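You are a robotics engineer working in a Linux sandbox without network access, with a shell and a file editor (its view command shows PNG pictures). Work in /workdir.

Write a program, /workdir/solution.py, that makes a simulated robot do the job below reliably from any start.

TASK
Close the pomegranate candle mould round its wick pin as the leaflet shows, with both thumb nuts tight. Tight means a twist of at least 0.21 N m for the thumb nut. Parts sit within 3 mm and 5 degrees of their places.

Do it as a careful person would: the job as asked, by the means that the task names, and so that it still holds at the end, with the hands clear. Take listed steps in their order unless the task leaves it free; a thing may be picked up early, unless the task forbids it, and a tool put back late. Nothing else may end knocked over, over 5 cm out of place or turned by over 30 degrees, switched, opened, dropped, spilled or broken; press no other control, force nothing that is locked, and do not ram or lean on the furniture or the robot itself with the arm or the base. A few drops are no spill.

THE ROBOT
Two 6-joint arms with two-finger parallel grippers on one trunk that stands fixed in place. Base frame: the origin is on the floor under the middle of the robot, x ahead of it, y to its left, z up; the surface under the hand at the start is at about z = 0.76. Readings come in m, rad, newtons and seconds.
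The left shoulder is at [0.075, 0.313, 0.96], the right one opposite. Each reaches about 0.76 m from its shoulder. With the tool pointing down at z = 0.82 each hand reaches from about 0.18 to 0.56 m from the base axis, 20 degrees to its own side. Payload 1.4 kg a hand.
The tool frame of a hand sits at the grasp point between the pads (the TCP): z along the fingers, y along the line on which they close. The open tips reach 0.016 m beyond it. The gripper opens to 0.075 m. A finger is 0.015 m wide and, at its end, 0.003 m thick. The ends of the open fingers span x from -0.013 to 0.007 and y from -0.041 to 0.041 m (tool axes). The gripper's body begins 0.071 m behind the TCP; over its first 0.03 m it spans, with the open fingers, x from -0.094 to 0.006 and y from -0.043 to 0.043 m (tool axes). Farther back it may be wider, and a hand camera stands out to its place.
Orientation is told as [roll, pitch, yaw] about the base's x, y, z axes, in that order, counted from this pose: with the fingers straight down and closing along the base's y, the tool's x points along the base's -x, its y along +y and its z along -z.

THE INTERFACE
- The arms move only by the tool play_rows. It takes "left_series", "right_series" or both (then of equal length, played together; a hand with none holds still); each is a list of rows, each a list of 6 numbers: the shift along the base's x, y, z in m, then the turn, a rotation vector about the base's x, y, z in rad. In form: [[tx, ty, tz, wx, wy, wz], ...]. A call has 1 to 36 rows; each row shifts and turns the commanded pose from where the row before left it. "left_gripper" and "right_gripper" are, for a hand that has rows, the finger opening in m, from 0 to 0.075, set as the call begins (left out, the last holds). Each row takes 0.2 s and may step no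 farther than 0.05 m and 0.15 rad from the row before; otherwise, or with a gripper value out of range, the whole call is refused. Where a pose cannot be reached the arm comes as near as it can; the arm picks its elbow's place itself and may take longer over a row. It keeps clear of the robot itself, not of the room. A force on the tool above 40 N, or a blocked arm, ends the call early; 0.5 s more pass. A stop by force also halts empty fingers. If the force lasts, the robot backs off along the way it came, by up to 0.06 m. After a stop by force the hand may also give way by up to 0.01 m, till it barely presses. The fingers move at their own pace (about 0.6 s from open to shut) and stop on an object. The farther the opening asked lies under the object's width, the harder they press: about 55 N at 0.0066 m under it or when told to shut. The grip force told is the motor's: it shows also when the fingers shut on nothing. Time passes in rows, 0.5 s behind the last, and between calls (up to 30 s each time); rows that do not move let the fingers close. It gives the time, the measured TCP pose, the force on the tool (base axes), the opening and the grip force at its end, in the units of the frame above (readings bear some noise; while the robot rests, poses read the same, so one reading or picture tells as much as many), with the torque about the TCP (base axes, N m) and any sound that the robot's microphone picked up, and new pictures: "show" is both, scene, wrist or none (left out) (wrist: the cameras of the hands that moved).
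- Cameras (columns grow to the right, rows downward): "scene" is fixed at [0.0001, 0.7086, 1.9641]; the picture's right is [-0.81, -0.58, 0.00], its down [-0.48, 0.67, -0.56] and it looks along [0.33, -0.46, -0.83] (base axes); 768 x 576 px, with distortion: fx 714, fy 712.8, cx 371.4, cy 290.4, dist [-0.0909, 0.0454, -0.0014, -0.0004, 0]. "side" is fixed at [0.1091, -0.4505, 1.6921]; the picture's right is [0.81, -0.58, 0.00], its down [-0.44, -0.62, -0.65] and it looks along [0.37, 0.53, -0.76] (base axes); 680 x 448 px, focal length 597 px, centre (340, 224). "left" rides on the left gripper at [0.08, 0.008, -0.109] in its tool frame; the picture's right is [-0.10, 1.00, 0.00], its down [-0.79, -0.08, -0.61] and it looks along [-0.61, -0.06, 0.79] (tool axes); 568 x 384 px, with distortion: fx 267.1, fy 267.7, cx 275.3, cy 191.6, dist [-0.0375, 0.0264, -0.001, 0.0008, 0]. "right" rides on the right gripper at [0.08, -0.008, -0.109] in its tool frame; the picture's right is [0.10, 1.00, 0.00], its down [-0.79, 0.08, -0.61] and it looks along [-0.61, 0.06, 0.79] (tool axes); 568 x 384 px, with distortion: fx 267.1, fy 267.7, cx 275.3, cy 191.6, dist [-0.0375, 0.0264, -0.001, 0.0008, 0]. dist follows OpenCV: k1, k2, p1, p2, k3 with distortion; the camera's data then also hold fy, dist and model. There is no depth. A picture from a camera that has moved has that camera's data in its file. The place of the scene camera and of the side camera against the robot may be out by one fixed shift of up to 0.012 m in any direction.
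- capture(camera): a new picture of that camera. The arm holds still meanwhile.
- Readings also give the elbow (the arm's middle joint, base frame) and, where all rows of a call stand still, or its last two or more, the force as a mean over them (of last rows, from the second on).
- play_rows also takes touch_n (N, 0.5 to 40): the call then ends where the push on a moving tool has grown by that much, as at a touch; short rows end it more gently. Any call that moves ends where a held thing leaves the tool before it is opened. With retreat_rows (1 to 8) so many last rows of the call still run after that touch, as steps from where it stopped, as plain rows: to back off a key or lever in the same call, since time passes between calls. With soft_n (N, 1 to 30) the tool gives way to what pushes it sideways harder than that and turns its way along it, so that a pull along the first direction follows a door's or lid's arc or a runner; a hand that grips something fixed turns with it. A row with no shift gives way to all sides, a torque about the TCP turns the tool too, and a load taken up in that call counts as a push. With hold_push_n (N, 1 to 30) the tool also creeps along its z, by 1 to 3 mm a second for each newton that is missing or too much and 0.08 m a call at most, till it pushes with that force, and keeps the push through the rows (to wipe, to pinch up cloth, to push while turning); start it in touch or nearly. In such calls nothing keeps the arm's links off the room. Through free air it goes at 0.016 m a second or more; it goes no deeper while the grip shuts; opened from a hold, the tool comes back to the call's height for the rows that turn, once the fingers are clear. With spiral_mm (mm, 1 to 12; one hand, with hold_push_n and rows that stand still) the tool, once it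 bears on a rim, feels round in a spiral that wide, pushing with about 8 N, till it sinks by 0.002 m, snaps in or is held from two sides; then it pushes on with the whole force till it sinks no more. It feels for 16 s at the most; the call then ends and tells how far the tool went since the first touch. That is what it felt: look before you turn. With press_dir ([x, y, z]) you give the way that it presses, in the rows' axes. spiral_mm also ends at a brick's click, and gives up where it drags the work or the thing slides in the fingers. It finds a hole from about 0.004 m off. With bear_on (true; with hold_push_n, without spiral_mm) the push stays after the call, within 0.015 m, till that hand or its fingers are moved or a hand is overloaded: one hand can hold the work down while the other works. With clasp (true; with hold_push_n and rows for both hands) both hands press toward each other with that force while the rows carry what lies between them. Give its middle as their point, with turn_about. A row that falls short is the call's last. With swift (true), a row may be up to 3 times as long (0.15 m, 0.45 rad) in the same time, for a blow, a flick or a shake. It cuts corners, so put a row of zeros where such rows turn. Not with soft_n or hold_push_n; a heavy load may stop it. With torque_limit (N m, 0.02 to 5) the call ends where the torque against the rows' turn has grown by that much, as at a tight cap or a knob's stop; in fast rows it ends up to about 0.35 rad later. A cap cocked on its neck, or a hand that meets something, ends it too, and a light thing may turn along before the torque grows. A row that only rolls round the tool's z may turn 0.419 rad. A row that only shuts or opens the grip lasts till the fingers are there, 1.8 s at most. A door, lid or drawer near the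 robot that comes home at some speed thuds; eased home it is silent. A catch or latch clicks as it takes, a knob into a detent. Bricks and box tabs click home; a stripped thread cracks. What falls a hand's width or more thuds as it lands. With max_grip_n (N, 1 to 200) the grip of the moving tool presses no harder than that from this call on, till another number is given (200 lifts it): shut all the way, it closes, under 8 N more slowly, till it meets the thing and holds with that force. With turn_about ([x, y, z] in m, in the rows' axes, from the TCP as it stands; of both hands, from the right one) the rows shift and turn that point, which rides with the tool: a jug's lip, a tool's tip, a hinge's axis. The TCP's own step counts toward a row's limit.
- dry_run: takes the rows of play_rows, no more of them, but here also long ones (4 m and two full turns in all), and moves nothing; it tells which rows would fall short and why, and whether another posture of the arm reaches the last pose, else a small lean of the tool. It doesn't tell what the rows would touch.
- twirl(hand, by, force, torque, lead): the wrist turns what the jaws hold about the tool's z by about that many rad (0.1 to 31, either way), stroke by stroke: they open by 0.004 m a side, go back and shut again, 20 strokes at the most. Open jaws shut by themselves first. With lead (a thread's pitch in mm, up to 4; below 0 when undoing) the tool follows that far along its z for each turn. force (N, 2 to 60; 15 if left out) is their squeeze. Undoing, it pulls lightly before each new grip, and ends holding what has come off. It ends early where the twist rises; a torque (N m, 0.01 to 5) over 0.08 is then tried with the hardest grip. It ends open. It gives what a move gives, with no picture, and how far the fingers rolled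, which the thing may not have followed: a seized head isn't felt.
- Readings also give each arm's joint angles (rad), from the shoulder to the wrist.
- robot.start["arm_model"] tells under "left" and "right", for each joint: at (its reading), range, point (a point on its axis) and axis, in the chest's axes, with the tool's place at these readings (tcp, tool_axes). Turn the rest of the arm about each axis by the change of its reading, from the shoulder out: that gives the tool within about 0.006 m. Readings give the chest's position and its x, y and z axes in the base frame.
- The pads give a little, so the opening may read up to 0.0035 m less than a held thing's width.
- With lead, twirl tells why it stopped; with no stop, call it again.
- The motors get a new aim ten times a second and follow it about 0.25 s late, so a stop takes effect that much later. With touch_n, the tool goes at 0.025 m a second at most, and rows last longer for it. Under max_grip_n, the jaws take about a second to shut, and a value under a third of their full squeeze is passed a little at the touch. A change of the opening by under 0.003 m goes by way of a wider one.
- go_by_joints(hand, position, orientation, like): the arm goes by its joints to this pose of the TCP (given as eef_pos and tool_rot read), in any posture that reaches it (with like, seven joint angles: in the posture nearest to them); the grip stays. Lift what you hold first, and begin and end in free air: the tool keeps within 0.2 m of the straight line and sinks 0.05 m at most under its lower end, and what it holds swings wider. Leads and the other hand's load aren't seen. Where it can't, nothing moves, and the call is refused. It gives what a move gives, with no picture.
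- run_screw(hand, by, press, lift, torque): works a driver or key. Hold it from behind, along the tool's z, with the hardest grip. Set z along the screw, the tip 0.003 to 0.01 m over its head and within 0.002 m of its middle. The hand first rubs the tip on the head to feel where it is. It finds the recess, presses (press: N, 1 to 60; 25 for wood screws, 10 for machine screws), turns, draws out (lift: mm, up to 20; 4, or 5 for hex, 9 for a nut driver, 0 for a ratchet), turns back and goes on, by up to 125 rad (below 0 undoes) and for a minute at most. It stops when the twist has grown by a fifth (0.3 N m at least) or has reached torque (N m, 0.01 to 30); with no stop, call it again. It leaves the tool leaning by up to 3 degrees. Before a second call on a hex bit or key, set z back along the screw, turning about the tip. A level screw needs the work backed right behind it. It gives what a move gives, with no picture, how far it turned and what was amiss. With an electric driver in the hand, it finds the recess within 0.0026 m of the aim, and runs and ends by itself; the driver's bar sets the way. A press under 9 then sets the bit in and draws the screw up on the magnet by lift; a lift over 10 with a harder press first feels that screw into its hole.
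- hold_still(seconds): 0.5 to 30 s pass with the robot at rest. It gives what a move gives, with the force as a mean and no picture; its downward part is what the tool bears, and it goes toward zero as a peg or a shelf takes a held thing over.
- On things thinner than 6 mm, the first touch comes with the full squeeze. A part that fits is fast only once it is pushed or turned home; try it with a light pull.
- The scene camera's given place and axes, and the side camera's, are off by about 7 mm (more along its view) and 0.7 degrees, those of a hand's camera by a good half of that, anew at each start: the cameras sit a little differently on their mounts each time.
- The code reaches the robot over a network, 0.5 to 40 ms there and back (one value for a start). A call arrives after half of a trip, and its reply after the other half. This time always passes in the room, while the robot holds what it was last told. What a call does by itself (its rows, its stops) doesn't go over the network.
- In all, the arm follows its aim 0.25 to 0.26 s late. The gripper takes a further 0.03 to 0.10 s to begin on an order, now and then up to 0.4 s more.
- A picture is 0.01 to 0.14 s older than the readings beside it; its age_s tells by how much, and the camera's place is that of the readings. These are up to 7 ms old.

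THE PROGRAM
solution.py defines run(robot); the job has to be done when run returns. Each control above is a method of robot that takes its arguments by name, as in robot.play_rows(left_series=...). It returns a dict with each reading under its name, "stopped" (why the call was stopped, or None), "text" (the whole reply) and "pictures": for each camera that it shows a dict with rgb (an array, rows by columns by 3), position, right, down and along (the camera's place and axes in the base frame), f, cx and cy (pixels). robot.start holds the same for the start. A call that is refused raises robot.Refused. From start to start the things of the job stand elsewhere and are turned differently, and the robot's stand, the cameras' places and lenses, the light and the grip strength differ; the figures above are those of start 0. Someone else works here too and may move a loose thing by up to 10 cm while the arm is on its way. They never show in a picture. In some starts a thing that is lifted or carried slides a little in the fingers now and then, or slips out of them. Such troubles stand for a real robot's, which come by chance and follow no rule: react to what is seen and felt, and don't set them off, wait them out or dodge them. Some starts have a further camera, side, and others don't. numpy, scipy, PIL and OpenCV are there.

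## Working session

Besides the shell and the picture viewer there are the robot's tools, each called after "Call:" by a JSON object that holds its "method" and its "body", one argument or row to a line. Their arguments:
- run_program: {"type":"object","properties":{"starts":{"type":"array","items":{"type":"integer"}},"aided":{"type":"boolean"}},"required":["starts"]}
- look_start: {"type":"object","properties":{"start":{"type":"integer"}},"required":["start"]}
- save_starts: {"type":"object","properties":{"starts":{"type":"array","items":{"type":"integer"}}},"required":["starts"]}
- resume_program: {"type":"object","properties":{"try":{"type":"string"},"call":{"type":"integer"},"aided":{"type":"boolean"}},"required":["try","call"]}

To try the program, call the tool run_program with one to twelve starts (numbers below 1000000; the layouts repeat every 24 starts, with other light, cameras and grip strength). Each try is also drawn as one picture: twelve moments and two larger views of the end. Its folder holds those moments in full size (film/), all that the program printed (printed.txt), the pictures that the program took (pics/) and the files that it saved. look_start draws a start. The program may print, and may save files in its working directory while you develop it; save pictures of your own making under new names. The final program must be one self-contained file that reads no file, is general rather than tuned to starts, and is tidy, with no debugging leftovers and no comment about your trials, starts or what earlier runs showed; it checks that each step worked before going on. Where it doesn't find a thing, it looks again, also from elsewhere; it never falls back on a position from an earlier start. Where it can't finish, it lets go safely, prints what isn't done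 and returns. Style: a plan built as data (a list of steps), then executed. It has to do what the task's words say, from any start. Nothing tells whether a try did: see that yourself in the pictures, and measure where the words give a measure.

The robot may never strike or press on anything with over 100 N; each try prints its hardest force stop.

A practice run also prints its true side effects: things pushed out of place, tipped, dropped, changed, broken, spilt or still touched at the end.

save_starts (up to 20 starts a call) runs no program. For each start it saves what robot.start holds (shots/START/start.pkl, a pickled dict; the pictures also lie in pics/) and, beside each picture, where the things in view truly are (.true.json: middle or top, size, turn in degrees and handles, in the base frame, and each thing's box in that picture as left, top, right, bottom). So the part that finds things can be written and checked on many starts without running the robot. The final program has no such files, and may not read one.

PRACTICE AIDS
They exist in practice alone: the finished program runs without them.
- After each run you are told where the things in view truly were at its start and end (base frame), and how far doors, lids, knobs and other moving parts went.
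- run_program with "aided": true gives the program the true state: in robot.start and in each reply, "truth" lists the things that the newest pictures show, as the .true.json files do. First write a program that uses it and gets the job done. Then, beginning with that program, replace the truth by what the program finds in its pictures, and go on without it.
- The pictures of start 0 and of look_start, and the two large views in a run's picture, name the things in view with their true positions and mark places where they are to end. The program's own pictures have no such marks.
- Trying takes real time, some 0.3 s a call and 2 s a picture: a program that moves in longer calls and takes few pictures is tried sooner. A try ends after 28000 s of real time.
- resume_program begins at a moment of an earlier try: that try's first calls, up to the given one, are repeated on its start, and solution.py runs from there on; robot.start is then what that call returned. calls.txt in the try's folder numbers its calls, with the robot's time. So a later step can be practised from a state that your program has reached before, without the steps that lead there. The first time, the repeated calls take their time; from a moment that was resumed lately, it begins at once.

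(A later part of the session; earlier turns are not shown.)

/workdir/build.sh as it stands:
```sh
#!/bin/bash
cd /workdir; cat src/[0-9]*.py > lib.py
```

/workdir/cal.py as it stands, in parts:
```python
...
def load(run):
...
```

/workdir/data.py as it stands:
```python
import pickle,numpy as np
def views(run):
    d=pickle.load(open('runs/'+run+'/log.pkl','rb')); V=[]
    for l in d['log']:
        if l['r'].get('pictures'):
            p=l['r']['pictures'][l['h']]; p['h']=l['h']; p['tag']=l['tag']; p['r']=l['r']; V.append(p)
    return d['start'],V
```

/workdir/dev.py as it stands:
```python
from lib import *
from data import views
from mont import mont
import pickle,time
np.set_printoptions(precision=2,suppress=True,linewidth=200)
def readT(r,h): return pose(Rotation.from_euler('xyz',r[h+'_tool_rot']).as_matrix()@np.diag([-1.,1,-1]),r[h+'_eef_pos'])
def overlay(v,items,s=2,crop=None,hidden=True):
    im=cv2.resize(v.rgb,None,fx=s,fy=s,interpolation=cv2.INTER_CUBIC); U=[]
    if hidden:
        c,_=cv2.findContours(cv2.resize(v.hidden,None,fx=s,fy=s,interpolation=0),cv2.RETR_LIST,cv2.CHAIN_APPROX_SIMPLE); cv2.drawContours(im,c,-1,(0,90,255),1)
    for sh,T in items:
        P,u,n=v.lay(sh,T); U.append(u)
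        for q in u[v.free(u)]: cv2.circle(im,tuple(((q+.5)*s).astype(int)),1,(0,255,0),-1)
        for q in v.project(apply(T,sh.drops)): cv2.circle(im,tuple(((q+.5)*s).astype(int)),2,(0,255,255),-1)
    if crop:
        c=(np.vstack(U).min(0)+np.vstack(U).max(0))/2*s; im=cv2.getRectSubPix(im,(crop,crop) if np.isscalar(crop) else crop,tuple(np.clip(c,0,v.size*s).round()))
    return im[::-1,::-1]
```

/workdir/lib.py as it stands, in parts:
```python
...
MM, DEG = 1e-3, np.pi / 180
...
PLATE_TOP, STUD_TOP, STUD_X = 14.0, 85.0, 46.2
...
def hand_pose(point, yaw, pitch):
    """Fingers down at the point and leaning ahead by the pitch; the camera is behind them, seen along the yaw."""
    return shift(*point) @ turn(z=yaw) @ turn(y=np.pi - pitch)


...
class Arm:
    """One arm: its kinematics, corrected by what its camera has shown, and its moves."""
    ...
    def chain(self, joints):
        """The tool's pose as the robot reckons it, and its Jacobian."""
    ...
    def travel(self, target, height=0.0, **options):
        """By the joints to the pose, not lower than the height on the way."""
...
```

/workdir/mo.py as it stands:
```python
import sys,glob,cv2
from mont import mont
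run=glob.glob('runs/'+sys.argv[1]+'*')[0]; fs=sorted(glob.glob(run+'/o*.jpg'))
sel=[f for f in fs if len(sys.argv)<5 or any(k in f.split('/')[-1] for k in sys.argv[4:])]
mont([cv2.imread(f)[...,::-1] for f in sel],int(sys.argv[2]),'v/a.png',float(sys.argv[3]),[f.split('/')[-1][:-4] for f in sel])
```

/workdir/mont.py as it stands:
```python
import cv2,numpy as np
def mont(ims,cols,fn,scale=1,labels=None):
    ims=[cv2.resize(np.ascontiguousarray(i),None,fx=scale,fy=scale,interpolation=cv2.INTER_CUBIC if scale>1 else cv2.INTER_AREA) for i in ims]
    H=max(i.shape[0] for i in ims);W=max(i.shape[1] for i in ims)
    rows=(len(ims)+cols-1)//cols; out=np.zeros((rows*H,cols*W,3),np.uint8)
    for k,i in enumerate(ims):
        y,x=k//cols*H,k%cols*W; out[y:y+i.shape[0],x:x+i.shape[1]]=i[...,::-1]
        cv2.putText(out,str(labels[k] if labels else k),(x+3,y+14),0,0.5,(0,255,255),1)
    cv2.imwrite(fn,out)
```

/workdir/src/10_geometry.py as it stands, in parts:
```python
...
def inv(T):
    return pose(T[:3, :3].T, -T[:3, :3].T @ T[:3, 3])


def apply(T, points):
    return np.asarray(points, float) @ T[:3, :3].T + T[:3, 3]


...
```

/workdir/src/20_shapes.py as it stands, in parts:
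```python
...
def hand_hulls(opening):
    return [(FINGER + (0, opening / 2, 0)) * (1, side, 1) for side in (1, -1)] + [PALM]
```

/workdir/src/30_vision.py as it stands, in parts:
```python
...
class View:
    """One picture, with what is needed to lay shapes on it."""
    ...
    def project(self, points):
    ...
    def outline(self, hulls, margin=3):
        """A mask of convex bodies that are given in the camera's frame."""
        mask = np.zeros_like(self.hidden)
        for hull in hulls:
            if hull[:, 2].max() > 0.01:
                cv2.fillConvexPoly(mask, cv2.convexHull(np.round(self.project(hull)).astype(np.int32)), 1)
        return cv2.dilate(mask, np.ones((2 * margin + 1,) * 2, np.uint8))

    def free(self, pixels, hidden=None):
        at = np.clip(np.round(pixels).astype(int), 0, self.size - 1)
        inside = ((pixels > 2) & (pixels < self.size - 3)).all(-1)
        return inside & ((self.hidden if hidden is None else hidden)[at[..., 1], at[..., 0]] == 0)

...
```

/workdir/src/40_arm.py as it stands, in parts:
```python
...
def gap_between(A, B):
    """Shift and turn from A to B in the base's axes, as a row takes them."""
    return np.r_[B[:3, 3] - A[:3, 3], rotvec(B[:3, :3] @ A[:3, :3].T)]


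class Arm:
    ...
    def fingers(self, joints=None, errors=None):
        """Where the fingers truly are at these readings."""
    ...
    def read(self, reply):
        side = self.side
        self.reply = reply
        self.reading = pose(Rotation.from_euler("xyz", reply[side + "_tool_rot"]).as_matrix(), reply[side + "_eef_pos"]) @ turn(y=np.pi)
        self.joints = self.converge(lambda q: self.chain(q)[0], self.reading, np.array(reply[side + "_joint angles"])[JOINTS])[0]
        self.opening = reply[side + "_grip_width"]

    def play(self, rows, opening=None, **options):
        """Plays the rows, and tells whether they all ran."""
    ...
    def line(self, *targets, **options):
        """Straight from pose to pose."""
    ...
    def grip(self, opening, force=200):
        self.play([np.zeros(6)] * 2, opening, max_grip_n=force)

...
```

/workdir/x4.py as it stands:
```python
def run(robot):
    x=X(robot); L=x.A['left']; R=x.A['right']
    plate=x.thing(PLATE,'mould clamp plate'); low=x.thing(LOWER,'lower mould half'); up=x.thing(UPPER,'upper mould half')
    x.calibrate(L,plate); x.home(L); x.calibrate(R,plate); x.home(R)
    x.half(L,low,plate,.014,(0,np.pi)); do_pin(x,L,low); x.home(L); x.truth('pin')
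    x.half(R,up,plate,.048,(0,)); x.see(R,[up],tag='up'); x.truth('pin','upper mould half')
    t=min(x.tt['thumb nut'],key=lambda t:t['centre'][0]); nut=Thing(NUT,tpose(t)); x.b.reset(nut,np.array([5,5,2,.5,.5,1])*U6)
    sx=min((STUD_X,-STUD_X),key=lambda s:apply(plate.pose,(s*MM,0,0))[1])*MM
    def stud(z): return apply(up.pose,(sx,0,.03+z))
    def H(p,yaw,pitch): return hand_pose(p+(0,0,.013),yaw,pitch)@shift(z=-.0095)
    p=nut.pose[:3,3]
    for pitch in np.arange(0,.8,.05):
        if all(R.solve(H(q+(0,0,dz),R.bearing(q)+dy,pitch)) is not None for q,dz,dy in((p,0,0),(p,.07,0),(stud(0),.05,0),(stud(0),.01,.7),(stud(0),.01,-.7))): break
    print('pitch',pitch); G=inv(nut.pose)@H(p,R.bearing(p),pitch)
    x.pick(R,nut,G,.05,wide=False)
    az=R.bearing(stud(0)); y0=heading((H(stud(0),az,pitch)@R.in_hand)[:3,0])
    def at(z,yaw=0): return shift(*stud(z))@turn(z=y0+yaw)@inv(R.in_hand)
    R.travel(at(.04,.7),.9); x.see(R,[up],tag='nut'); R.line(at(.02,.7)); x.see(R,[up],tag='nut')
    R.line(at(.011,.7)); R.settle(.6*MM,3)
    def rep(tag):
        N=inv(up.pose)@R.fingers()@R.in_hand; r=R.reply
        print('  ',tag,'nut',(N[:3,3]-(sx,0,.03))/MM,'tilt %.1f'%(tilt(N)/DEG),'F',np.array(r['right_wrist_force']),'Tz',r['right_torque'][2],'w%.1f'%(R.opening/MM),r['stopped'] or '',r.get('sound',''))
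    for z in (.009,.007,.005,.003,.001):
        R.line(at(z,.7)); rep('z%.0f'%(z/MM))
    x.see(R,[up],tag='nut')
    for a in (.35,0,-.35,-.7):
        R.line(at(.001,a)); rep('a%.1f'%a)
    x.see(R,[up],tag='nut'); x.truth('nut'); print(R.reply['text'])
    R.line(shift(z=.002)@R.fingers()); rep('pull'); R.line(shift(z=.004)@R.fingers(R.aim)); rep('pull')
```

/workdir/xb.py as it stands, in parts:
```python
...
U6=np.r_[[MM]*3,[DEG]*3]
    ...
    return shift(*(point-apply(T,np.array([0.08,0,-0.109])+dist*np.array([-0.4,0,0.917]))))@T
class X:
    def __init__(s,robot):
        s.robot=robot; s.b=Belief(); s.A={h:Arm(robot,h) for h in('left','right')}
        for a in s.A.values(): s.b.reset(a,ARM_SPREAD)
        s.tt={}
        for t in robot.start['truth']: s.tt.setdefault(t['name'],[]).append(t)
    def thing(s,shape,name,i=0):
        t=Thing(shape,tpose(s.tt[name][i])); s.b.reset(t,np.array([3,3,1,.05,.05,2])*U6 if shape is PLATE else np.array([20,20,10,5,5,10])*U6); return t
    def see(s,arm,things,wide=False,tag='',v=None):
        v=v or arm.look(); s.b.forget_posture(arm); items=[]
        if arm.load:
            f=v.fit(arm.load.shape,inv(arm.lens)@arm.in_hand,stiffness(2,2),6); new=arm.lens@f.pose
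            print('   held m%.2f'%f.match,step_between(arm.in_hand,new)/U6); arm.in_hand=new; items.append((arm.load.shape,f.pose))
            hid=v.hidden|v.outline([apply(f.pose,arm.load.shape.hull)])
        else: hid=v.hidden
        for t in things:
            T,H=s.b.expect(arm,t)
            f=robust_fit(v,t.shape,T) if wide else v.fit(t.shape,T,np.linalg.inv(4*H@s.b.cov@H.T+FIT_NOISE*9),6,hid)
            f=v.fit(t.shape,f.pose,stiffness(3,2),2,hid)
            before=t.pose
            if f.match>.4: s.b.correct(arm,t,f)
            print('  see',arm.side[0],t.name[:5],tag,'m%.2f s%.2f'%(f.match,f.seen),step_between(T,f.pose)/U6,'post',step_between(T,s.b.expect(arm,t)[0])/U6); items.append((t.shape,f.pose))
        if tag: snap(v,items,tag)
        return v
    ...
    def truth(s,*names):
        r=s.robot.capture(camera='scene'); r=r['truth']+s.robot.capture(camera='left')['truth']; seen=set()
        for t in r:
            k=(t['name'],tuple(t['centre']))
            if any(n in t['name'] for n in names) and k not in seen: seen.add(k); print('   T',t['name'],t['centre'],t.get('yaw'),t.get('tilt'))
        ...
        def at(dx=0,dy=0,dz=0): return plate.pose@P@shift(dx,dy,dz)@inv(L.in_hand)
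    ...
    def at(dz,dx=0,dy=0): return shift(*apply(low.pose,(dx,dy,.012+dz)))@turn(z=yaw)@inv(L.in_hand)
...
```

```bash
cd /workdir
python3 - <<'EOF'
s=open('x4.py').read()
a=s.index("    x.see(R,[up],tag='nut'); x.truth('nut'); print")
s=s[:a]+'''    G0=R.in_hand; z=.005; R.load=None
    def ring_(z,a,b,**k): return R.line(*[at(z,y) for y in np.linspace(a,b,8)[1:]],**k)
    ring_(z,-.7,-.7)
    for i in range(40):
        R.grip(.037); ring_(z,-.7,.7,swing=.14); R.grip(0,25); w=R.opening
        ok=ring_(z,.7,-.7,torque_limit=.2,swing=.1); rep('s%d'%i)
        z=max(z-.00025,0)
        if i%5==4: x.truth('nut','plate')
        if not ok: break
    print('CALLS',N[0]); print(R.reply['text'][:150]); x.truth('nut','plate','mould half','pin')
    R.grip(.037); R.line(at(0,0)); ring_(0,0,.7); R.grip(0,200)
    pickle.dump((x.A,x.b,up,plate,[at(0,a) for a in np.arange(.7,-.71,-.05)]),open('state.pkl','wb')); print('CALLS',N[0])
    for a in np.arange(.65,-.3,-.05):
        R.line(at(0,a)); R.play([np.zeros(6)]*2); print('   a%.2f lag %.1f'%(a,gap_between(R.fingers(R.aim),R.fingers())[5]/DEG),R.reply['right_torque'],R.reply['right_wrist_force'],[k for k in R.reply if 'sound' in k])
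    x.truth('nut','plate','mould half','pin')
    R.grip(.04)
'''
s=s.replace("def run(robot):\n","def run(robot):\n    robot=Counted(robot)\n")
open('x4.py','w').write(s)
s=open('xb.py').read()
s=s.replace("class X:","""N=[0]
class Counted:
    def __init__(s,r): s.r=r; s.start=r.start; s.Refused=r.Refused
    def __reduce__(s): return (int,())
    def __getattr__(s,k):
        f=getattr(s.r,k)
        def g(**a): N[0]+=1; return f(**a)
        return g
class X:""").replace("print('  see'","VERB and print('  see'").replace("print('   held","VERB and print('   held").replace("CNT=[0]","CNT=[0]; VERB=0")
open('xb.py','w').write(s)
s=open('x4.py').read()
s=s.replace("pickle.dump((x.A,x.b,up,plate,[at(0,a) for a in np.arange(.7,-.71,-.05)]),","pickle.dump((R.errors,R.lens,R.aim,up.pose,[at(0,a) for a in np.arange(.7,-.71,-.05)]),")
open('x4.py','w').write(s)
EOF
sh build.sh; cat lib.py xb.py x4.py > solution.py
```

```text
(no output)
```

Call:
{"method": "run_program", "body": {
  "starts": [19],
  "aided": true
}}

```text
start 19: the program ran to its end; ended at 496 s after 298 calls; force stops 0; side effects: none; picture: runs/014_start19/film.png
truly, at the start (base frame, m): mould clamp plate middle [0.457, 0.02, 0.803], turned -84.0 degrees; lower mould half middle [0.417, 0.198, 0.786], turned 30.0 degrees; wick pin middle [0.595, 0.258, 0.816], turned -92.0 degrees; upper mould half middle [0.482, -0.179, 0.784], turned -112.0 degrees; thumb nut middle [0.506, -0.275, 0.778], turned 102.0 degrees; thumb nut middle [0.585, -0.274, 0.778], turned -161.0 degrees; sponge middle [0.225, -0.63, 0.776]; craft stick middle [0.47, 0.485, 0.761], turned -92.0 degrees; craft stick middle [0.483, 0.474, 0.761], turned -92.0 degrees; craft stick middle [0.497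, 0.491, 0.761], turned -90.0 degrees; craft stick middle [0.512, 0.469, 0.761], turned -88.0 degrees; trivet middle [0.45, -0.71, 0.769], turned -85.0 degrees; candle snuffer middle [0.257, -0.77, 0.775], turned 174.0 degrees; craft stick middle [0.537, 0.497, 0.761], turned -81.0 degrees; upper mould board middle [0.507, -0.266, 0.764], turned -91.0 degrees; kitchen scale tare button middle [0.164, 0.775, 0.779], slid to -0.0 (shut 0.0, open 0.002)
truly, at the end (base frame, m): mould clamp plate middle [0.456, 0.02, 0.803], turned -86.0 degrees; lower mould half middle [0.456, 0.021, 0.791], turned -86.0 degrees; wick pin middle [0.456, 0.018, 0.818], turned -124.0 degrees; upper mould half middle [0.457, 0.021, 0.823], turned -86.0 degrees; thumb nut middle [0.459, -0.025, 0.847], turned -3.0 degrees; thumb nut middle [0.585, -0.274, 0.778], turned -161.0 degrees; upper mould board middle [0.507, -0.266, 0.764], turned -91.0 degrees; lower mould board middle [0.534, 0.259, 0.775], turned -92.0 degrees; craft stick middle [0.47, 0.485, 0.761], turned -92.0 degrees; craft stick middle [0.483, 0.474, 0.761], turned -92.0 degrees; craft stick middle [0.497, 0.491, 0.761], turned -90.0 degrees; craft stick middle [0.512, 0.469, 0.761], turned -88.0 degrees; mould leaflet middle [0.811, -0.112, 0.893], turned -89.0 degrees; craft stick middle [0.537, 0.497, 0.761], turned -81.0 degrees; craft stick middle [0.582, 0.465, 0.761], turned -66.0 degrees; kitchen scale tare button middle [0.164, 0.775, 0.779], slid to -0.0 (shut 0.0, open 0.002)
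truly, parts that move: kitchen scale tare button slides from 0 (shut) to 2 (open) mm: -0 at the start, -0 to -0 on the way, -0 at the end; left hot plate heat dial turns from 210 (shut) to 0 (open) degrees: 210 at the start, 210 to 210 on the way, 210 at the end
lt 1.1 F [-4.5 -4.4 -0.6] Tz 0.08 w26.5  
   s19 nut [-0.16  1.9   2.38] tilt 1.2 F [-6.3 -5.8 -0.7] Tz 0.07 w26.0  
   T mould clamp plate [0.457, 0.02, 0.803] -83.0 0
   T thumb nut [0.462, -0.025, 0.848] -42.0 0
   T thumb nut [0.585, -0.274, 0.778] -161.0 0
   s20 nut [0.02 3.29 3.13] tilt 1.3 F [-6.1 -5.3  0.1] Tz 0.09 w26.1  
   s21 nut [0.3  2.3  3.66] tilt 1.4 F [5.9 3.4 1. ] Tz 0.03 w26.7  
   s22 nut [0.49 3.24 2.96] tilt 1.0 F [4.4 3.1 1.4] Tz 0.04 w26.9  
   s23 nut [0.05 3.8  3.63] tilt 0.9 F [0.9 1.4 1. ] Tz -0.06 w27.1 stopped in row 15 (right hand): the torque grew by the amount asked; the commanded pose is now the measured one 
CALLS 251
time: 457.9
left_eef_pos: [0.2787, 0.4198, 0.9964]
left_tool_rot: [0.002, 0.032, -0.009]
left_wrist_force: [0.1, -1.0, 0.4]
left_torque: [0.05, -0.02,
   T mould clamp plate [0.457, 0.02, 0.803] -83.0 0
   T lower mould half [0.457, 0.021, 0.791] -83.0 0
   T wick pin [0.457, 0.017, 0.818] -121.0 5
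   T upper mould half [0.458, 0.02, 0.823] -83.0 0
   T thumb nut [0.463, -0.026, 0.847] 33.0 0
   T thumb nut [0.585, -0.274, 0.778] -161.0 0
CALLS 257
   a0.65 lag 1.4 [-0.08, 0.27, 0.06] [4.6, 3.4, 2.7] []
   a0.60 lag 1.7 [0.06, -0.23, 0.18] [-4.6, -2.9, -0.4] []
   a0.55 lag 2.4 [0.03, -0.11, 0.19] [-2.3, -2.2, -0.3] []
   a0.50 lag 2.7 [-0.01, 0.35, 0.22] [0.9, -1.6, 0.3] []
   a0.45 lag 2.7 [-0.02, -0.21, 0.25] [-4.9, -2.1, 0.0] []
   a0.40 lag 2.9 [-0.05, -0.07, 0.33] [-0.1, -0.3, -0.2] []
   a0.35 lag 3.1 [-0.01, 0.08, 0.35] [3.8, 2.0, 1.0] []
   a0.30 lag 3.6 [0.02, 0.19, 0.39] [0.9, -0.8, -0.6] []
   a0.25 lag 3.9 [-0.01, 0.11, 0.43] [3.2, 2.4, 1.3] []
   a0.20 lag 4.1 [-0.01, 0.11, 0.5] [3.6, 0.7, -0.1] []
   a0.15 lag 4.3 [-0.18, -0.1, 0.54] [3.0, 2.6, 0.3] []
   a0.10 lag 4.8 [-0.28, 0.01, 0.58] [-1.7, 0.5, 0.6] []
   a0.05 lag 5.1 [-0.19, 0.1, 0.67] [4.1, 2.7, 1.1] []
   a-0.00 lag 5.7 [-0.03, 0.11, 0.72] [2.5, 1.0, 0.4] []
   a-0.05 lag 5.8 [-0.19, 0.07, 0.79] [-3.0, -3.0, 0.3] []
   a-0.10 lag 6.1 [-0.12, 0.06, 0.85] [2.5, 0.7, -0.7] []
   a-0.15 lag 6.4 [-0.16, 0.01, 0.87] [0.4, 0.5, 0.7] []
   a-0.20 lag 6.1 [-0.19, -0.04, 0.88] [-4.3, -2.7, 0.0] []
   a-0.25 lag 6.1 [-0.19, 0.17, 0.85] [5.3, 4.6, 1.5] []
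   T mould clamp plate [0.456, 0.02, 0.803] -86.0 0
   T lower mould half [0.456, 0.021, 0.791] -86.0 0
   T wick pin [0.456, 0.018, 0.818] -124.0 5
   T upper mould half [0.457, 0.021, 0.823] -86.0 0
   T thumb nut [0.459, -0.025, 0.847] -3.0 0
   T thumb nut [0.585, -0.274, 0.778] -161.0 0
```

```bash
cd /workdir
cat > x5.py <<'EOF'
def run(robot):
    L=Arm(robot,'left')
    def rep(tag):
        r=L.reply; print(tag,'lag',gap_between(L.chain(L.aim)[0],L.reading)/U6,'q',(L.joints-L.aim)/DEG,'F',np.array(r['left_wrist_force']),'T',np.array(r['left_torque']))
    def at(z,a=0): return hand_pose((.42,.2,.9+z),-.3+a,.15)
    L.travel(at(.03),.95); rep('start')
    for z in (.025,.015,0,-.02,-.015,-.005,.03): L.line(at(z),pace=.004); rep('z%+.0f'%(z/MM))
    L.play([np.zeros(6)]*15); rep('wait')
    for i in range(12):
        for s in (1,-1):
            L.line(*[at(.03,a*s) for a in np.linspace(-.7 if i or s<0 else 0,.7,8)[1:]],swing=.14)
            if i in(0,11): rep('turn%d'%s)
EOF
sh build.sh; cat lib.py xb.py x5.py > solution.py
```

```text
(no output)
```

Call:
{"method": "run_program", "body": {
  "starts": [19,30,52]
}}

```text
start 19: the program ran to its end; ended at 95 s after 33 calls; force stops 0; side effects: none; picture: runs/015_start19/film.png
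truly, at the start (base frame, m): mould clamp plate middle [0.457, 0.02, 0.803], turned -84.0 degrees; lower mould half middle [0.417, 0.198, 0.786], turned 30.0 degrees; wick pin middle [0.595, 0.258, 0.816], turned -92.0 degrees; upper mould half middle [0.482, -0.179, 0.784], turned -112.0 degrees; thumb nut middle [0.506, -0.275, 0.778], turned 102.0 degrees; thumb nut middle [0.585, -0.274, 0.778], turned -161.0 degrees; sponge middle [0.225, -0.63, 0.776]; craft stick middle [0.47, 0.485, 0.761], turned -92.0 degrees; craft stick middle [0.483, 0.474, 0.761], turned -92.0 degrees; craft stick middle [0.497, 0.491, 0.761], turned -90.0 degrees; craft stick middle [0.512, 0.469, 0.761], turned -88.0 degrees; trivet middle [0.45, -0.71, 0.769], turned -85.0 degrees; candle snuffer middle [0.257, -0.77, 0.775], turned 174.0 degrees; craft stick middle [0.537, 0.497, 0.761], turned -81.0 degrees; upper mould board middle [0.507, -0.266, 0.764], turned -91.0 degrees; kitchen scale tare button middle [0.164, 0.775, 0.779], slid to -0.0 (shut 0.0, open 0.002)
truly, at the end (base frame, m): mould clamp plate middle [0.457, 0.02, 0.803], turned -84.0 degrees; lower mould half middle [0.417, 0.198, 0.786], turned 30.0 degrees; wick pin middle [0.595, 0.258, 0.816], turned -92.0 degrees; upper mould half middle [0.482, -0.179, 0.784], turned -112.0 degrees; thumb nut middle [0.506, -0.275, 0.778], turned 102.0 degrees; thumb nut middle [0.585, -0.274, 0.778], turned -161.0 degrees; lower mould board middle [0.534, 0.259, 0.775], turned -92.0 degrees; sponge middle [0.225, -0.63, 0.776]; craft stick middle [0.483, 0.474, 0.761], turned -92.0 degrees; craft stick middle [0.512, 0.469, 0.761], turned -88.0 degrees; craft stick middle [0.47, 0.485, 0.761], turned -92.0 degrees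; craft stick middle [0.497, 0.491, 0.761], turned -90.0 degrees; craft stick middle [0.582, 0.465, 0.761], turned -66.0 degrees; craft stick middle [0.537, 0.497, 0.761], turned -81.0 degrees; trivet middle [0.45, -0.71, 0.769], turned -85.0 degrees; candle snuffer middle [0.257, -0.77, 0.775], turned 174.0 degrees
truly, parts that move: kitchen scale tare button slides from 0 (shut) to 2 (open) mm: -0 at the start, -0 to -0 on the way, -0 at the end
start lag [ 0.46 -0.14  2.2  -0.18  0.17 -0.26] q [-0.09  0.19 -0.76  0.69 -0.28 -0.3 ] F [-0.6 -0.1  1.7] T [-0.01  0.02 -0.01]
z+25 lag [-0.49  0.2   0.11 -0.16  0.22 -0.15] q [-0.1   0.04 -0.08  0.21 -0.26 -0.2 ] F [ 1.3 -1.6  2. ] T [0.02 0.01 0.01]
z+15 lag [ 0.22 -0.22  2.   -0.18  0.17 -0.26] q [-0.07  0.11 -0.62  0.62 -0.27 -0.28] F [1.6 0.2 1.1] T [0.   0.04 0.  ]
z+0 lag [-0.01  0.6   1.92 -0.18  0.16 -0.15] q [-0.18 -0.01 -0.43  0.55 -0.27 -0.28] F [-0.5 -0.1  1.1] T [ 0.01 -0.01  0.02]
z-20 lag [-0.96  0.96  0.85 -0.13  0.32 -0.03] q [-0.19 -0.05 -0.13  0.46 -0.25 -0.18] F [-3.5  0.8  0.2] T [-0.01  0.02  0.02]
z-15 lag [ 0.17  0.62 -1.46 -0.25  0.12 -0.04] q [-0.21  0.12  0.16 -0.23 -0.32 -0.2 ] F [ 0.7  0.4 -1.4] T [-0.05 -0.03  0.01]
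z-5 lag [ 0.35  0.84 -1.98 -0.22  0.23 -0.04] q [-0.25  0.27  0.07 -0.17 -0.32 -0.24] F [ 0.3 -0.6 -1.6] T [ 0.   -0.03  0.04]
z+30 lag [ 0.25  0.56 -1.7  -0.2   0.11 -0.15] q [-0.18  0.1   0.24 -0.29 -0.28 -0.28] F [ 1.8 -1.4  0.3] T [-0.01 -0.05 -0.02]
wait lag [ 0.25  0.46 -1.6  -0.2   0.11 -0.15] q [-0.17  0.11  0.21 -0.26 -0.27 -0.27] F [ 1.3 -0.1 -0.2] T [ 0.01 -0.04 -0.02]
turn1 lag [ 1.41 -1.43 -0.64 -0.31 -0.1  -0.18] q [ 0.04  0.24 -0.18 -0.24 -0.3  -0.1 ] F [ 2.1 -0.1  0.9] T [-0.02 -0.04  0.01]
turn-1 lag [ 1.31  0.92 -0.23  0.05 -0.26  0.24] q [-0.14  0.01  0.05 -0.3   0.14  0.08] F [ 0.4 -0.4  1. ] T [ 0.04 -0.01  0.02]
turn1 lag [ 1.01 -0.23 -0.34 -0.24 -0.26 -0.36] q [-0.07 -0.05  0.16 -0.45 -0.24 -0.4 ] F [ 2.  -0.7  0.3] T [ 0.01  0.03 -0.03]
turn-1 lag [ 1.11  0.62 -0.33 -0.01 -0.16  0.51] q [-0.13  0.06 -0.01 -0.25  0.1   0.37] F [ 2.8 -0.7  0.4] T [ 0.03 -0.01  0.  ]

start 30: the program ran to its end; ended at 94 s after 33 calls; force stops 0; side effects: none; picture: runs/015_start30/film.png
truly, at the start (base frame, m): mould clamp plate middle [0.442, 0.024, 0.803], turned -90.0 degrees; lower mould half middle [0.494, 0.176, 0.786], turned 23.0 degrees; wick pin middle [0.528, 0.28, 0.816], turned -83.0 degrees; upper mould half middle [0.469, -0.321, 0.784], turned 14.0 degrees; thumb nut middle [0.635, -0.172, 0.778], turned -7.0 degrees; thumb nut middle [0.694, -0.266, 0.769], turned -121.0 degrees; lower mould board middle [0.468, 0.271, 0.775], turned -83.0 degrees; upper mould board middle [0.525, -0.25, 0.764], turned -77.0 degrees
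truly, at the end (base frame, m): mould clamp plate middle [0.442, 0.024, 0.803], turned -90.0 degrees; lower mould half middle [0.494, 0.176, 0.786], turned 23.0 degrees; wick pin middle [0.528, 0.28, 0.816], turned -83.0 degrees; upper mould half middle [0.469, -0.321, 0.784], turned 14.0 degrees; thumb nut middle [0.635, -0.172, 0.778], turned -7.0 degrees; thumb nut middle [0.694, -0.266, 0.769], turned -121.0 degrees; lower mould board middle [0.468, 0.271, 0.775], turned -83.0 degrees; craft stick middle [0.483, 0.474, 0.761], turned -92.0 degrees; craft stick middle [0.512, 0.469, 0.761], turned -88.0 degrees; craft stick middle [0.47, 0.485, 0.761], turned -92.0 degrees; craft stick middle [0.497, 0.491, 0.761], turned -90.0 degrees; upper mould board middle [0.525, -0.25, 0.764], turned -77.0 degrees; craft stick middle [0.582, 0.465, 0.761], turned -66.0 degrees; craft stick middle [0.537, 0.497, 0.761], turned -81.0 degrees; mould leaflet middle [0.801, 0.087, 0.893], turned -90.0 degrees
start lag [-1.74 -0.54  1.89  0.16  0.12  0.2 ] q [ 0.19 -0.23 -0.11  0.5   0.19  0.37] F [1.  0.3 2.2] T [-0.01  0.03 -0.02]
z+25 lag [-0.89 -0.6   0.81  0.16  0.12  0.2 ] q [ 0.17 -0.02 -0.15  0.33  0.18  0.34] F [ 0.1 -0.2  0.2] T [0.01 0.02 0.03]
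z+15 lag [-0.18  0.58  1.3   0.16  0.12  0.32] q [-0.03  0.04 -0.36  0.47  0.17  0.26] F [-0.4  0.4  0.5] T [-0.01 -0.01  0.04]
z+0 lag [-0.51  0.5   1.11  0.21  0.1   0.21] q [ 0.02 -0.04 -0.21  0.4   0.21  0.2 ] F [0.1 0.7 1.7] T [0.02 0.03 0.05]
z-20 lag [-0.26  0.65  2.35  0.21  0.1   0.21] q [-0.01 -0.08 -0.43  0.66  0.21  0.16] F [-0.7  0.2  2. ] T [0.03 0.05 0.02]
z-15 lag [ 0.48  0.62 -0.77  0.21  0.1   0.21] q [-0.04  0.24 -0.18  0.09  0.2   0.14] F [-0.9  0.5 -1.3] T [ 0.02 -0.05  0.  ]
z-5 lag [ 0.25  0.34 -1.68  0.19  0.23  0.14] q [-0.01  0.36 -0.13  0.04  0.14  0.11] F [ 1.  -0.8 -0.5] T [-0.01 -0.02  0.03]
z+30 lag [ 0.26 -0.24 -1.    0.19  0.23  0.03] q [ 0.08  0.36 -0.27  0.19  0.14  0.08] F [ 0.  -0.9 -0.7] T [ 0.   -0.05  0.  ]
wait lag [ 0.36 -0.24 -0.7   0.16  0.12  0.03] q [ 0.07  0.26 -0.21  0.11  0.13  0.08] F [ 0.8 -0.3 -0.8] T [0.01 0.   0.02]
turn1 lag [ 0.52 -1.03 -0.75 -0.35  0.14 -0.23] q [-0.03  0.24 -0.15 -0.06 -0.41 -0.2 ] F [ 0.6  0.2 -1.2] T [-0.04 -0.02 -0.03]
turn-1 lag [ 1.91  1.41 -0.84  0.2  -0.17  0.52] q [-0.19  0.26 -0.16 -0.23  0.28  0.3 ] F [ 3.  -1.9 -0.1] T [ 0.   -0.02  0.01]
turn1 lag [ 0.52 -0.83 -0.65 -0.16 -0.03 -0.5 ] q [ 0.05  0.12 -0.01 -0.21 -0.21 -0.42] F [ 0.9 -1.1  0.1] T [-0.02 -0.03 -0.03]
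turn-1 lag [ 0.71  0.51 -1.34  0.15 -0.2   0.64] q [-0.03  0.02  0.29 -0.51  0.29  0.58] F [ 0.9 -0.4  0.1] T [ 0.   -0.05  0.01]

start 52: the program ran to its end; ended at 96 s after 33 calls; force stops 0; side effects: none; picture: runs/015_start52/film.png
truly, at the start (base frame, m): mould clamp plate middle [0.451, 0.046, 0.803], turned -101.0 degrees; lower mould half middle [0.633, 0.243, 0.786], turned -86.0 degrees; wick pin middle [0.569, 0.276, 0.815], turned -91.0 degrees; upper mould half middle [0.641, -0.263, 0.784], turned -8.0 degrees; thumb nut middle [0.536, -0.359, 0.769], turned 51.0 degrees; thumb nut middle [0.517, -0.13, 0.778], turned -111.0 degrees; upper mould board middle [0.516, -0.223, 0.764], turned -90.0 degrees; craft stick middle [0.47, 0.485, 0.761], turned -92.0 degrees; craft stick middle [0.483, 0.474, 0.761], turned -92.0 degrees; craft stick middle [0.497, 0.491, 0.761], turned -90.0 degrees; craft stick middle [0.512, 0.469, 0.761], turned -88.0 degrees; craft stick middle [0.537, 0.497, 0.761], turned -81.0 degrees; lower mould board middle [0.508, 0.276, 0.775], turned -91.0 degrees; craft stick middle [0.582, 0.465, 0.761], turned -66.0 degrees; kitchen scale middle [0.25, 0.83, 0.769], turned -90.0 degrees
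truly, at the end (base frame, m): mould clamp plate middle [0.451, 0.046, 0.803], turned -101.0 degrees; lower mould half middle [0.633, 0.243, 0.786], turned -86.0 degrees; wick pin middle [0.569, 0.276, 0.815], turned -91.0 degrees; upper mould half middle [0.641, -0.263, 0.784], turned -8.0 degrees; thumb nut middle [0.536, -0.359, 0.769], turned 51.0 degrees; thumb nut middle [0.517, -0.13, 0.778], turned -111.0 degrees; lower mould board middle [0.508, 0.276, 0.775], turned -91.0 degrees; upper mould board middle [0.516, -0.223, 0.764], turned -90.0 degrees; craft stick middle [0.483, 0.474, 0.761], turned -92.0 degrees; craft stick middle [0.512, 0.469, 0.761], turned -88.0 degrees; craft stick middle [0.47, 0.485, 0.761], turned -92.0 degrees; craft stick middle [0.497, 0.491, 0.761], turned -90.0 degrees; craft stick middle [0.582, 0.465, 0.761], turned -66.0 degrees; craft stick middle [0.537, 0.497, 0.761], turned -81.0 degrees; mould leaflet middle [0.798, 0.086, 0.893], turned -88.0 degrees
start lag [-1.65 -1.64  2.4  -0.02  0.12 -0.4 ] q [ 0.29 -0.19 -0.27  0.57 -0.07 -0.1 ] F [0.6 0.  0.4] T [-0.02  0.03 -0.03]
z+25 lag [-1.39 -1.2   3.01 -0.02  0.12 -0.4 ] q [ 0.22 -0.19 -0.42  0.71 -0.08 -0.17] F [-0.6  0.7  0.4] T [ 0.01  0.05 -0.03]
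z+15 lag [-1.28 -1.02  2.6  -0.    0.17 -0.29] q [ 0.18 -0.13 -0.41  0.7  -0.07 -0.09] F [ 0.2 -0.1  0.5] T [0.   0.03 0.02]
z+0 lag [-1.01  0.    1.72 -0.    0.17 -0.23] q [ 0.03 -0.13 -0.21  0.5  -0.09 -0.19] F [-0.2  0.2  0.3] T [ 0.02  0.05 -0.03]
z-20 lag [-0.47  0.06  1.45 -0.01  0.17 -0.12] q [-0.01 -0.04 -0.29  0.48 -0.07 -0.11] F [-0.2 -0.6  1. ] T [ 0.03 -0.02  0.02]
z-15 lag [-0.53  0.52 -1.77 -0.    0.17 -0.12] q [-0.07  0.1   0.27 -0.21 -0.08 -0.17] F [ 0.1  0.2 -2.6] T [ 0.   -0.03  0.01]
z-5 lag [ 1.05  0.24 -2.08 -0.    0.17 -0.  ] q [-0.1   0.45 -0.17 -0.12 -0.07 -0.09] F [ 0.6 -1.3 -0.4] T [ 0.   -0.02  0.02]
z+30 lag [ 1.15 -0.14 -1.2  -0.05  0.01 -0.12] q [-0.05  0.28 -0.12 -0.17 -0.08 -0.15] F [-0.3  0.4  0. ] T [-0.02 -0.02 -0.01]
wait lag [ 1.25 -0.14 -1.1  -0.05  0.01 -0.12] q [-0.05  0.3  -0.17 -0.13 -0.08 -0.15] F [-0.6 -0.5  0.2] T [-0.02 -0.01  0.01]
turn1 lag [ 0.41 -1.83 -0.65 -0.13 -0.08 -0.33] q [ 0.21  0.11  0.01 -0.23 -0.13 -0.1 ] F [ 3.8 -0.8  0.8] T [ 0.03  0.01 -0.07]
turn-1 lag [0.61 0.62 0.06 0.2  0.04 0.61] q [-0.05  0.2  -0.29  0.13  0.26  0.53] F [ 2.7 -0.8  0.3] T [-0.02  0.01 -0.01]
turn1 lag [ 0.71 -1.23 -0.25 -0.39 -0.19 -0.38] q [ 0.01 -0.03  0.12 -0.4  -0.39 -0.31] F [ 1.2 -0.2 -0.2] T [ 0.01 -0.02 -0.02]
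turn-1 lag [ 1.71  0.72 -0.64  0.05 -0.26  0.64] q [-0.14  0.13 -0.03 -0.38  0.2   0.48] F [ 2.9 -0.7  0.6] T [0.01 0.01 0.05]
```

```bash
cd /workdir
ls runs/006_start5 runs/011_start19; cat > col.py <<'EOF'
from dev import *
import json,glob
rows={}
ims=[]
for s in range(24):
    st=pickle.load(open(f'shots/{s}/start.pkl','rb'))
    for h in('left','right'):
        v=View(st['pictures'][h]); T=readT(st,h); v.hidden=v.outline([apply(inv(v.camera)@T,H) for H in hand_hulls(.075)],8)
        fr=v.hidden==0; fr[:100]=0
        M=np.stack([v.pink,v.yellow,v.red],-1); med=np.median(M[fr],0); rows.setdefault('median',[]).append(med)
        if s%3==0 and h=='right' or s%6==1 and h=='left': ims+= [v.rgb[::-1,::-1],np.clip(np.stack([(v.pink-med[0])*500,(v.yellow-med[1])*300,(v.red-med[2])*0],-1),0,255).astype(np.uint8)[::-1,::-1]]
        for t in json.load(open(f'shots/{s}/pics/000_{h}.true.json'))['things']:
            c=np.array(t['centre']); n=t['name']
            if n=='wick pin': c[2]=.783; n='holder'
            elif not any(k in n for k in('nut','half','stick','plate','upper mould board')): continue
            u=v.project(apply(inv(v.camera),c))
            if not v.free(u[None])[0]: continue
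            x,y=u.astype(int); r=22; P=M[max(y-r,0):y+r,max(x-r,0):x+r].reshape(-1,3)-med
            rows.setdefault(n,[]).append(np.percentile(P,93 if n in('holder','thumb nut','craft stick') else 75,axis=0))
for n,r in rows.items(): print(n,len(r),*np.percentile(r,[0,10,50,90,100],axis=0).T)
mont(ims,4,'v/a.png',.7)
EOF
python3 col.py
```

```text
runs/006_start5:
calls.txt
film.png
log.pkl
printed.txt
solution.py

runs/011_start19:
calls.txt
film.png
geo.pkl
printed.txt
solution.py
median 48 [-0. -0.  0.  0.  0.] [-0.01  0.06  0.12  0.17  0.2 ] [-0.02  0.06  0.1   0.15  0.18]
mould clamp plate 24 [-0.02 -0.    0.01  0.02  0.06] [-0.14 -0.13 -0.06  0.09  0.11] [-0.11 -0.1  -0.05  0.06  0.06]
holder 7 [-0.01 -0.01  0.02  0.17  0.18] [-0.06  0.07  0.28  0.36  0.38] [-0.06  0.01  0.1   0.17  0.18]
craft stick 92 [-0.01  0.    0.01  0.02  0.4 ] [0.1  0.15 0.19 0.25 0.28] [0.02 0.03 0.06 0.1  0.24]
upper mould half 28 [0.25 0.33 0.37 0.4  0.41] [-0.12 -0.08 -0.04  0.04  0.08] [0.08 0.16 0.21 0.27 0.3 ]
thumb nut 28 [-0.01  0.01  0.01  0.02  0.31] [-0.07  0.07  0.2   0.36  0.46] [-0.06 -0.03  0.01  0.09  0.19]
lower mould half 22 [0.35 0.37 0.42 0.45 0.45] [-0.04 -0.01  0.02  0.07  0.15] [0.2  0.22 0.26 0.29 0.33]
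upper mould board 13 [-0.04 -0.03 -0.03  0.23  0.3 ] [-0.29 -0.29 -0.27 -0.13 -0.09] [-0.23 -0.23 -0.21  0.05  0.13]
```

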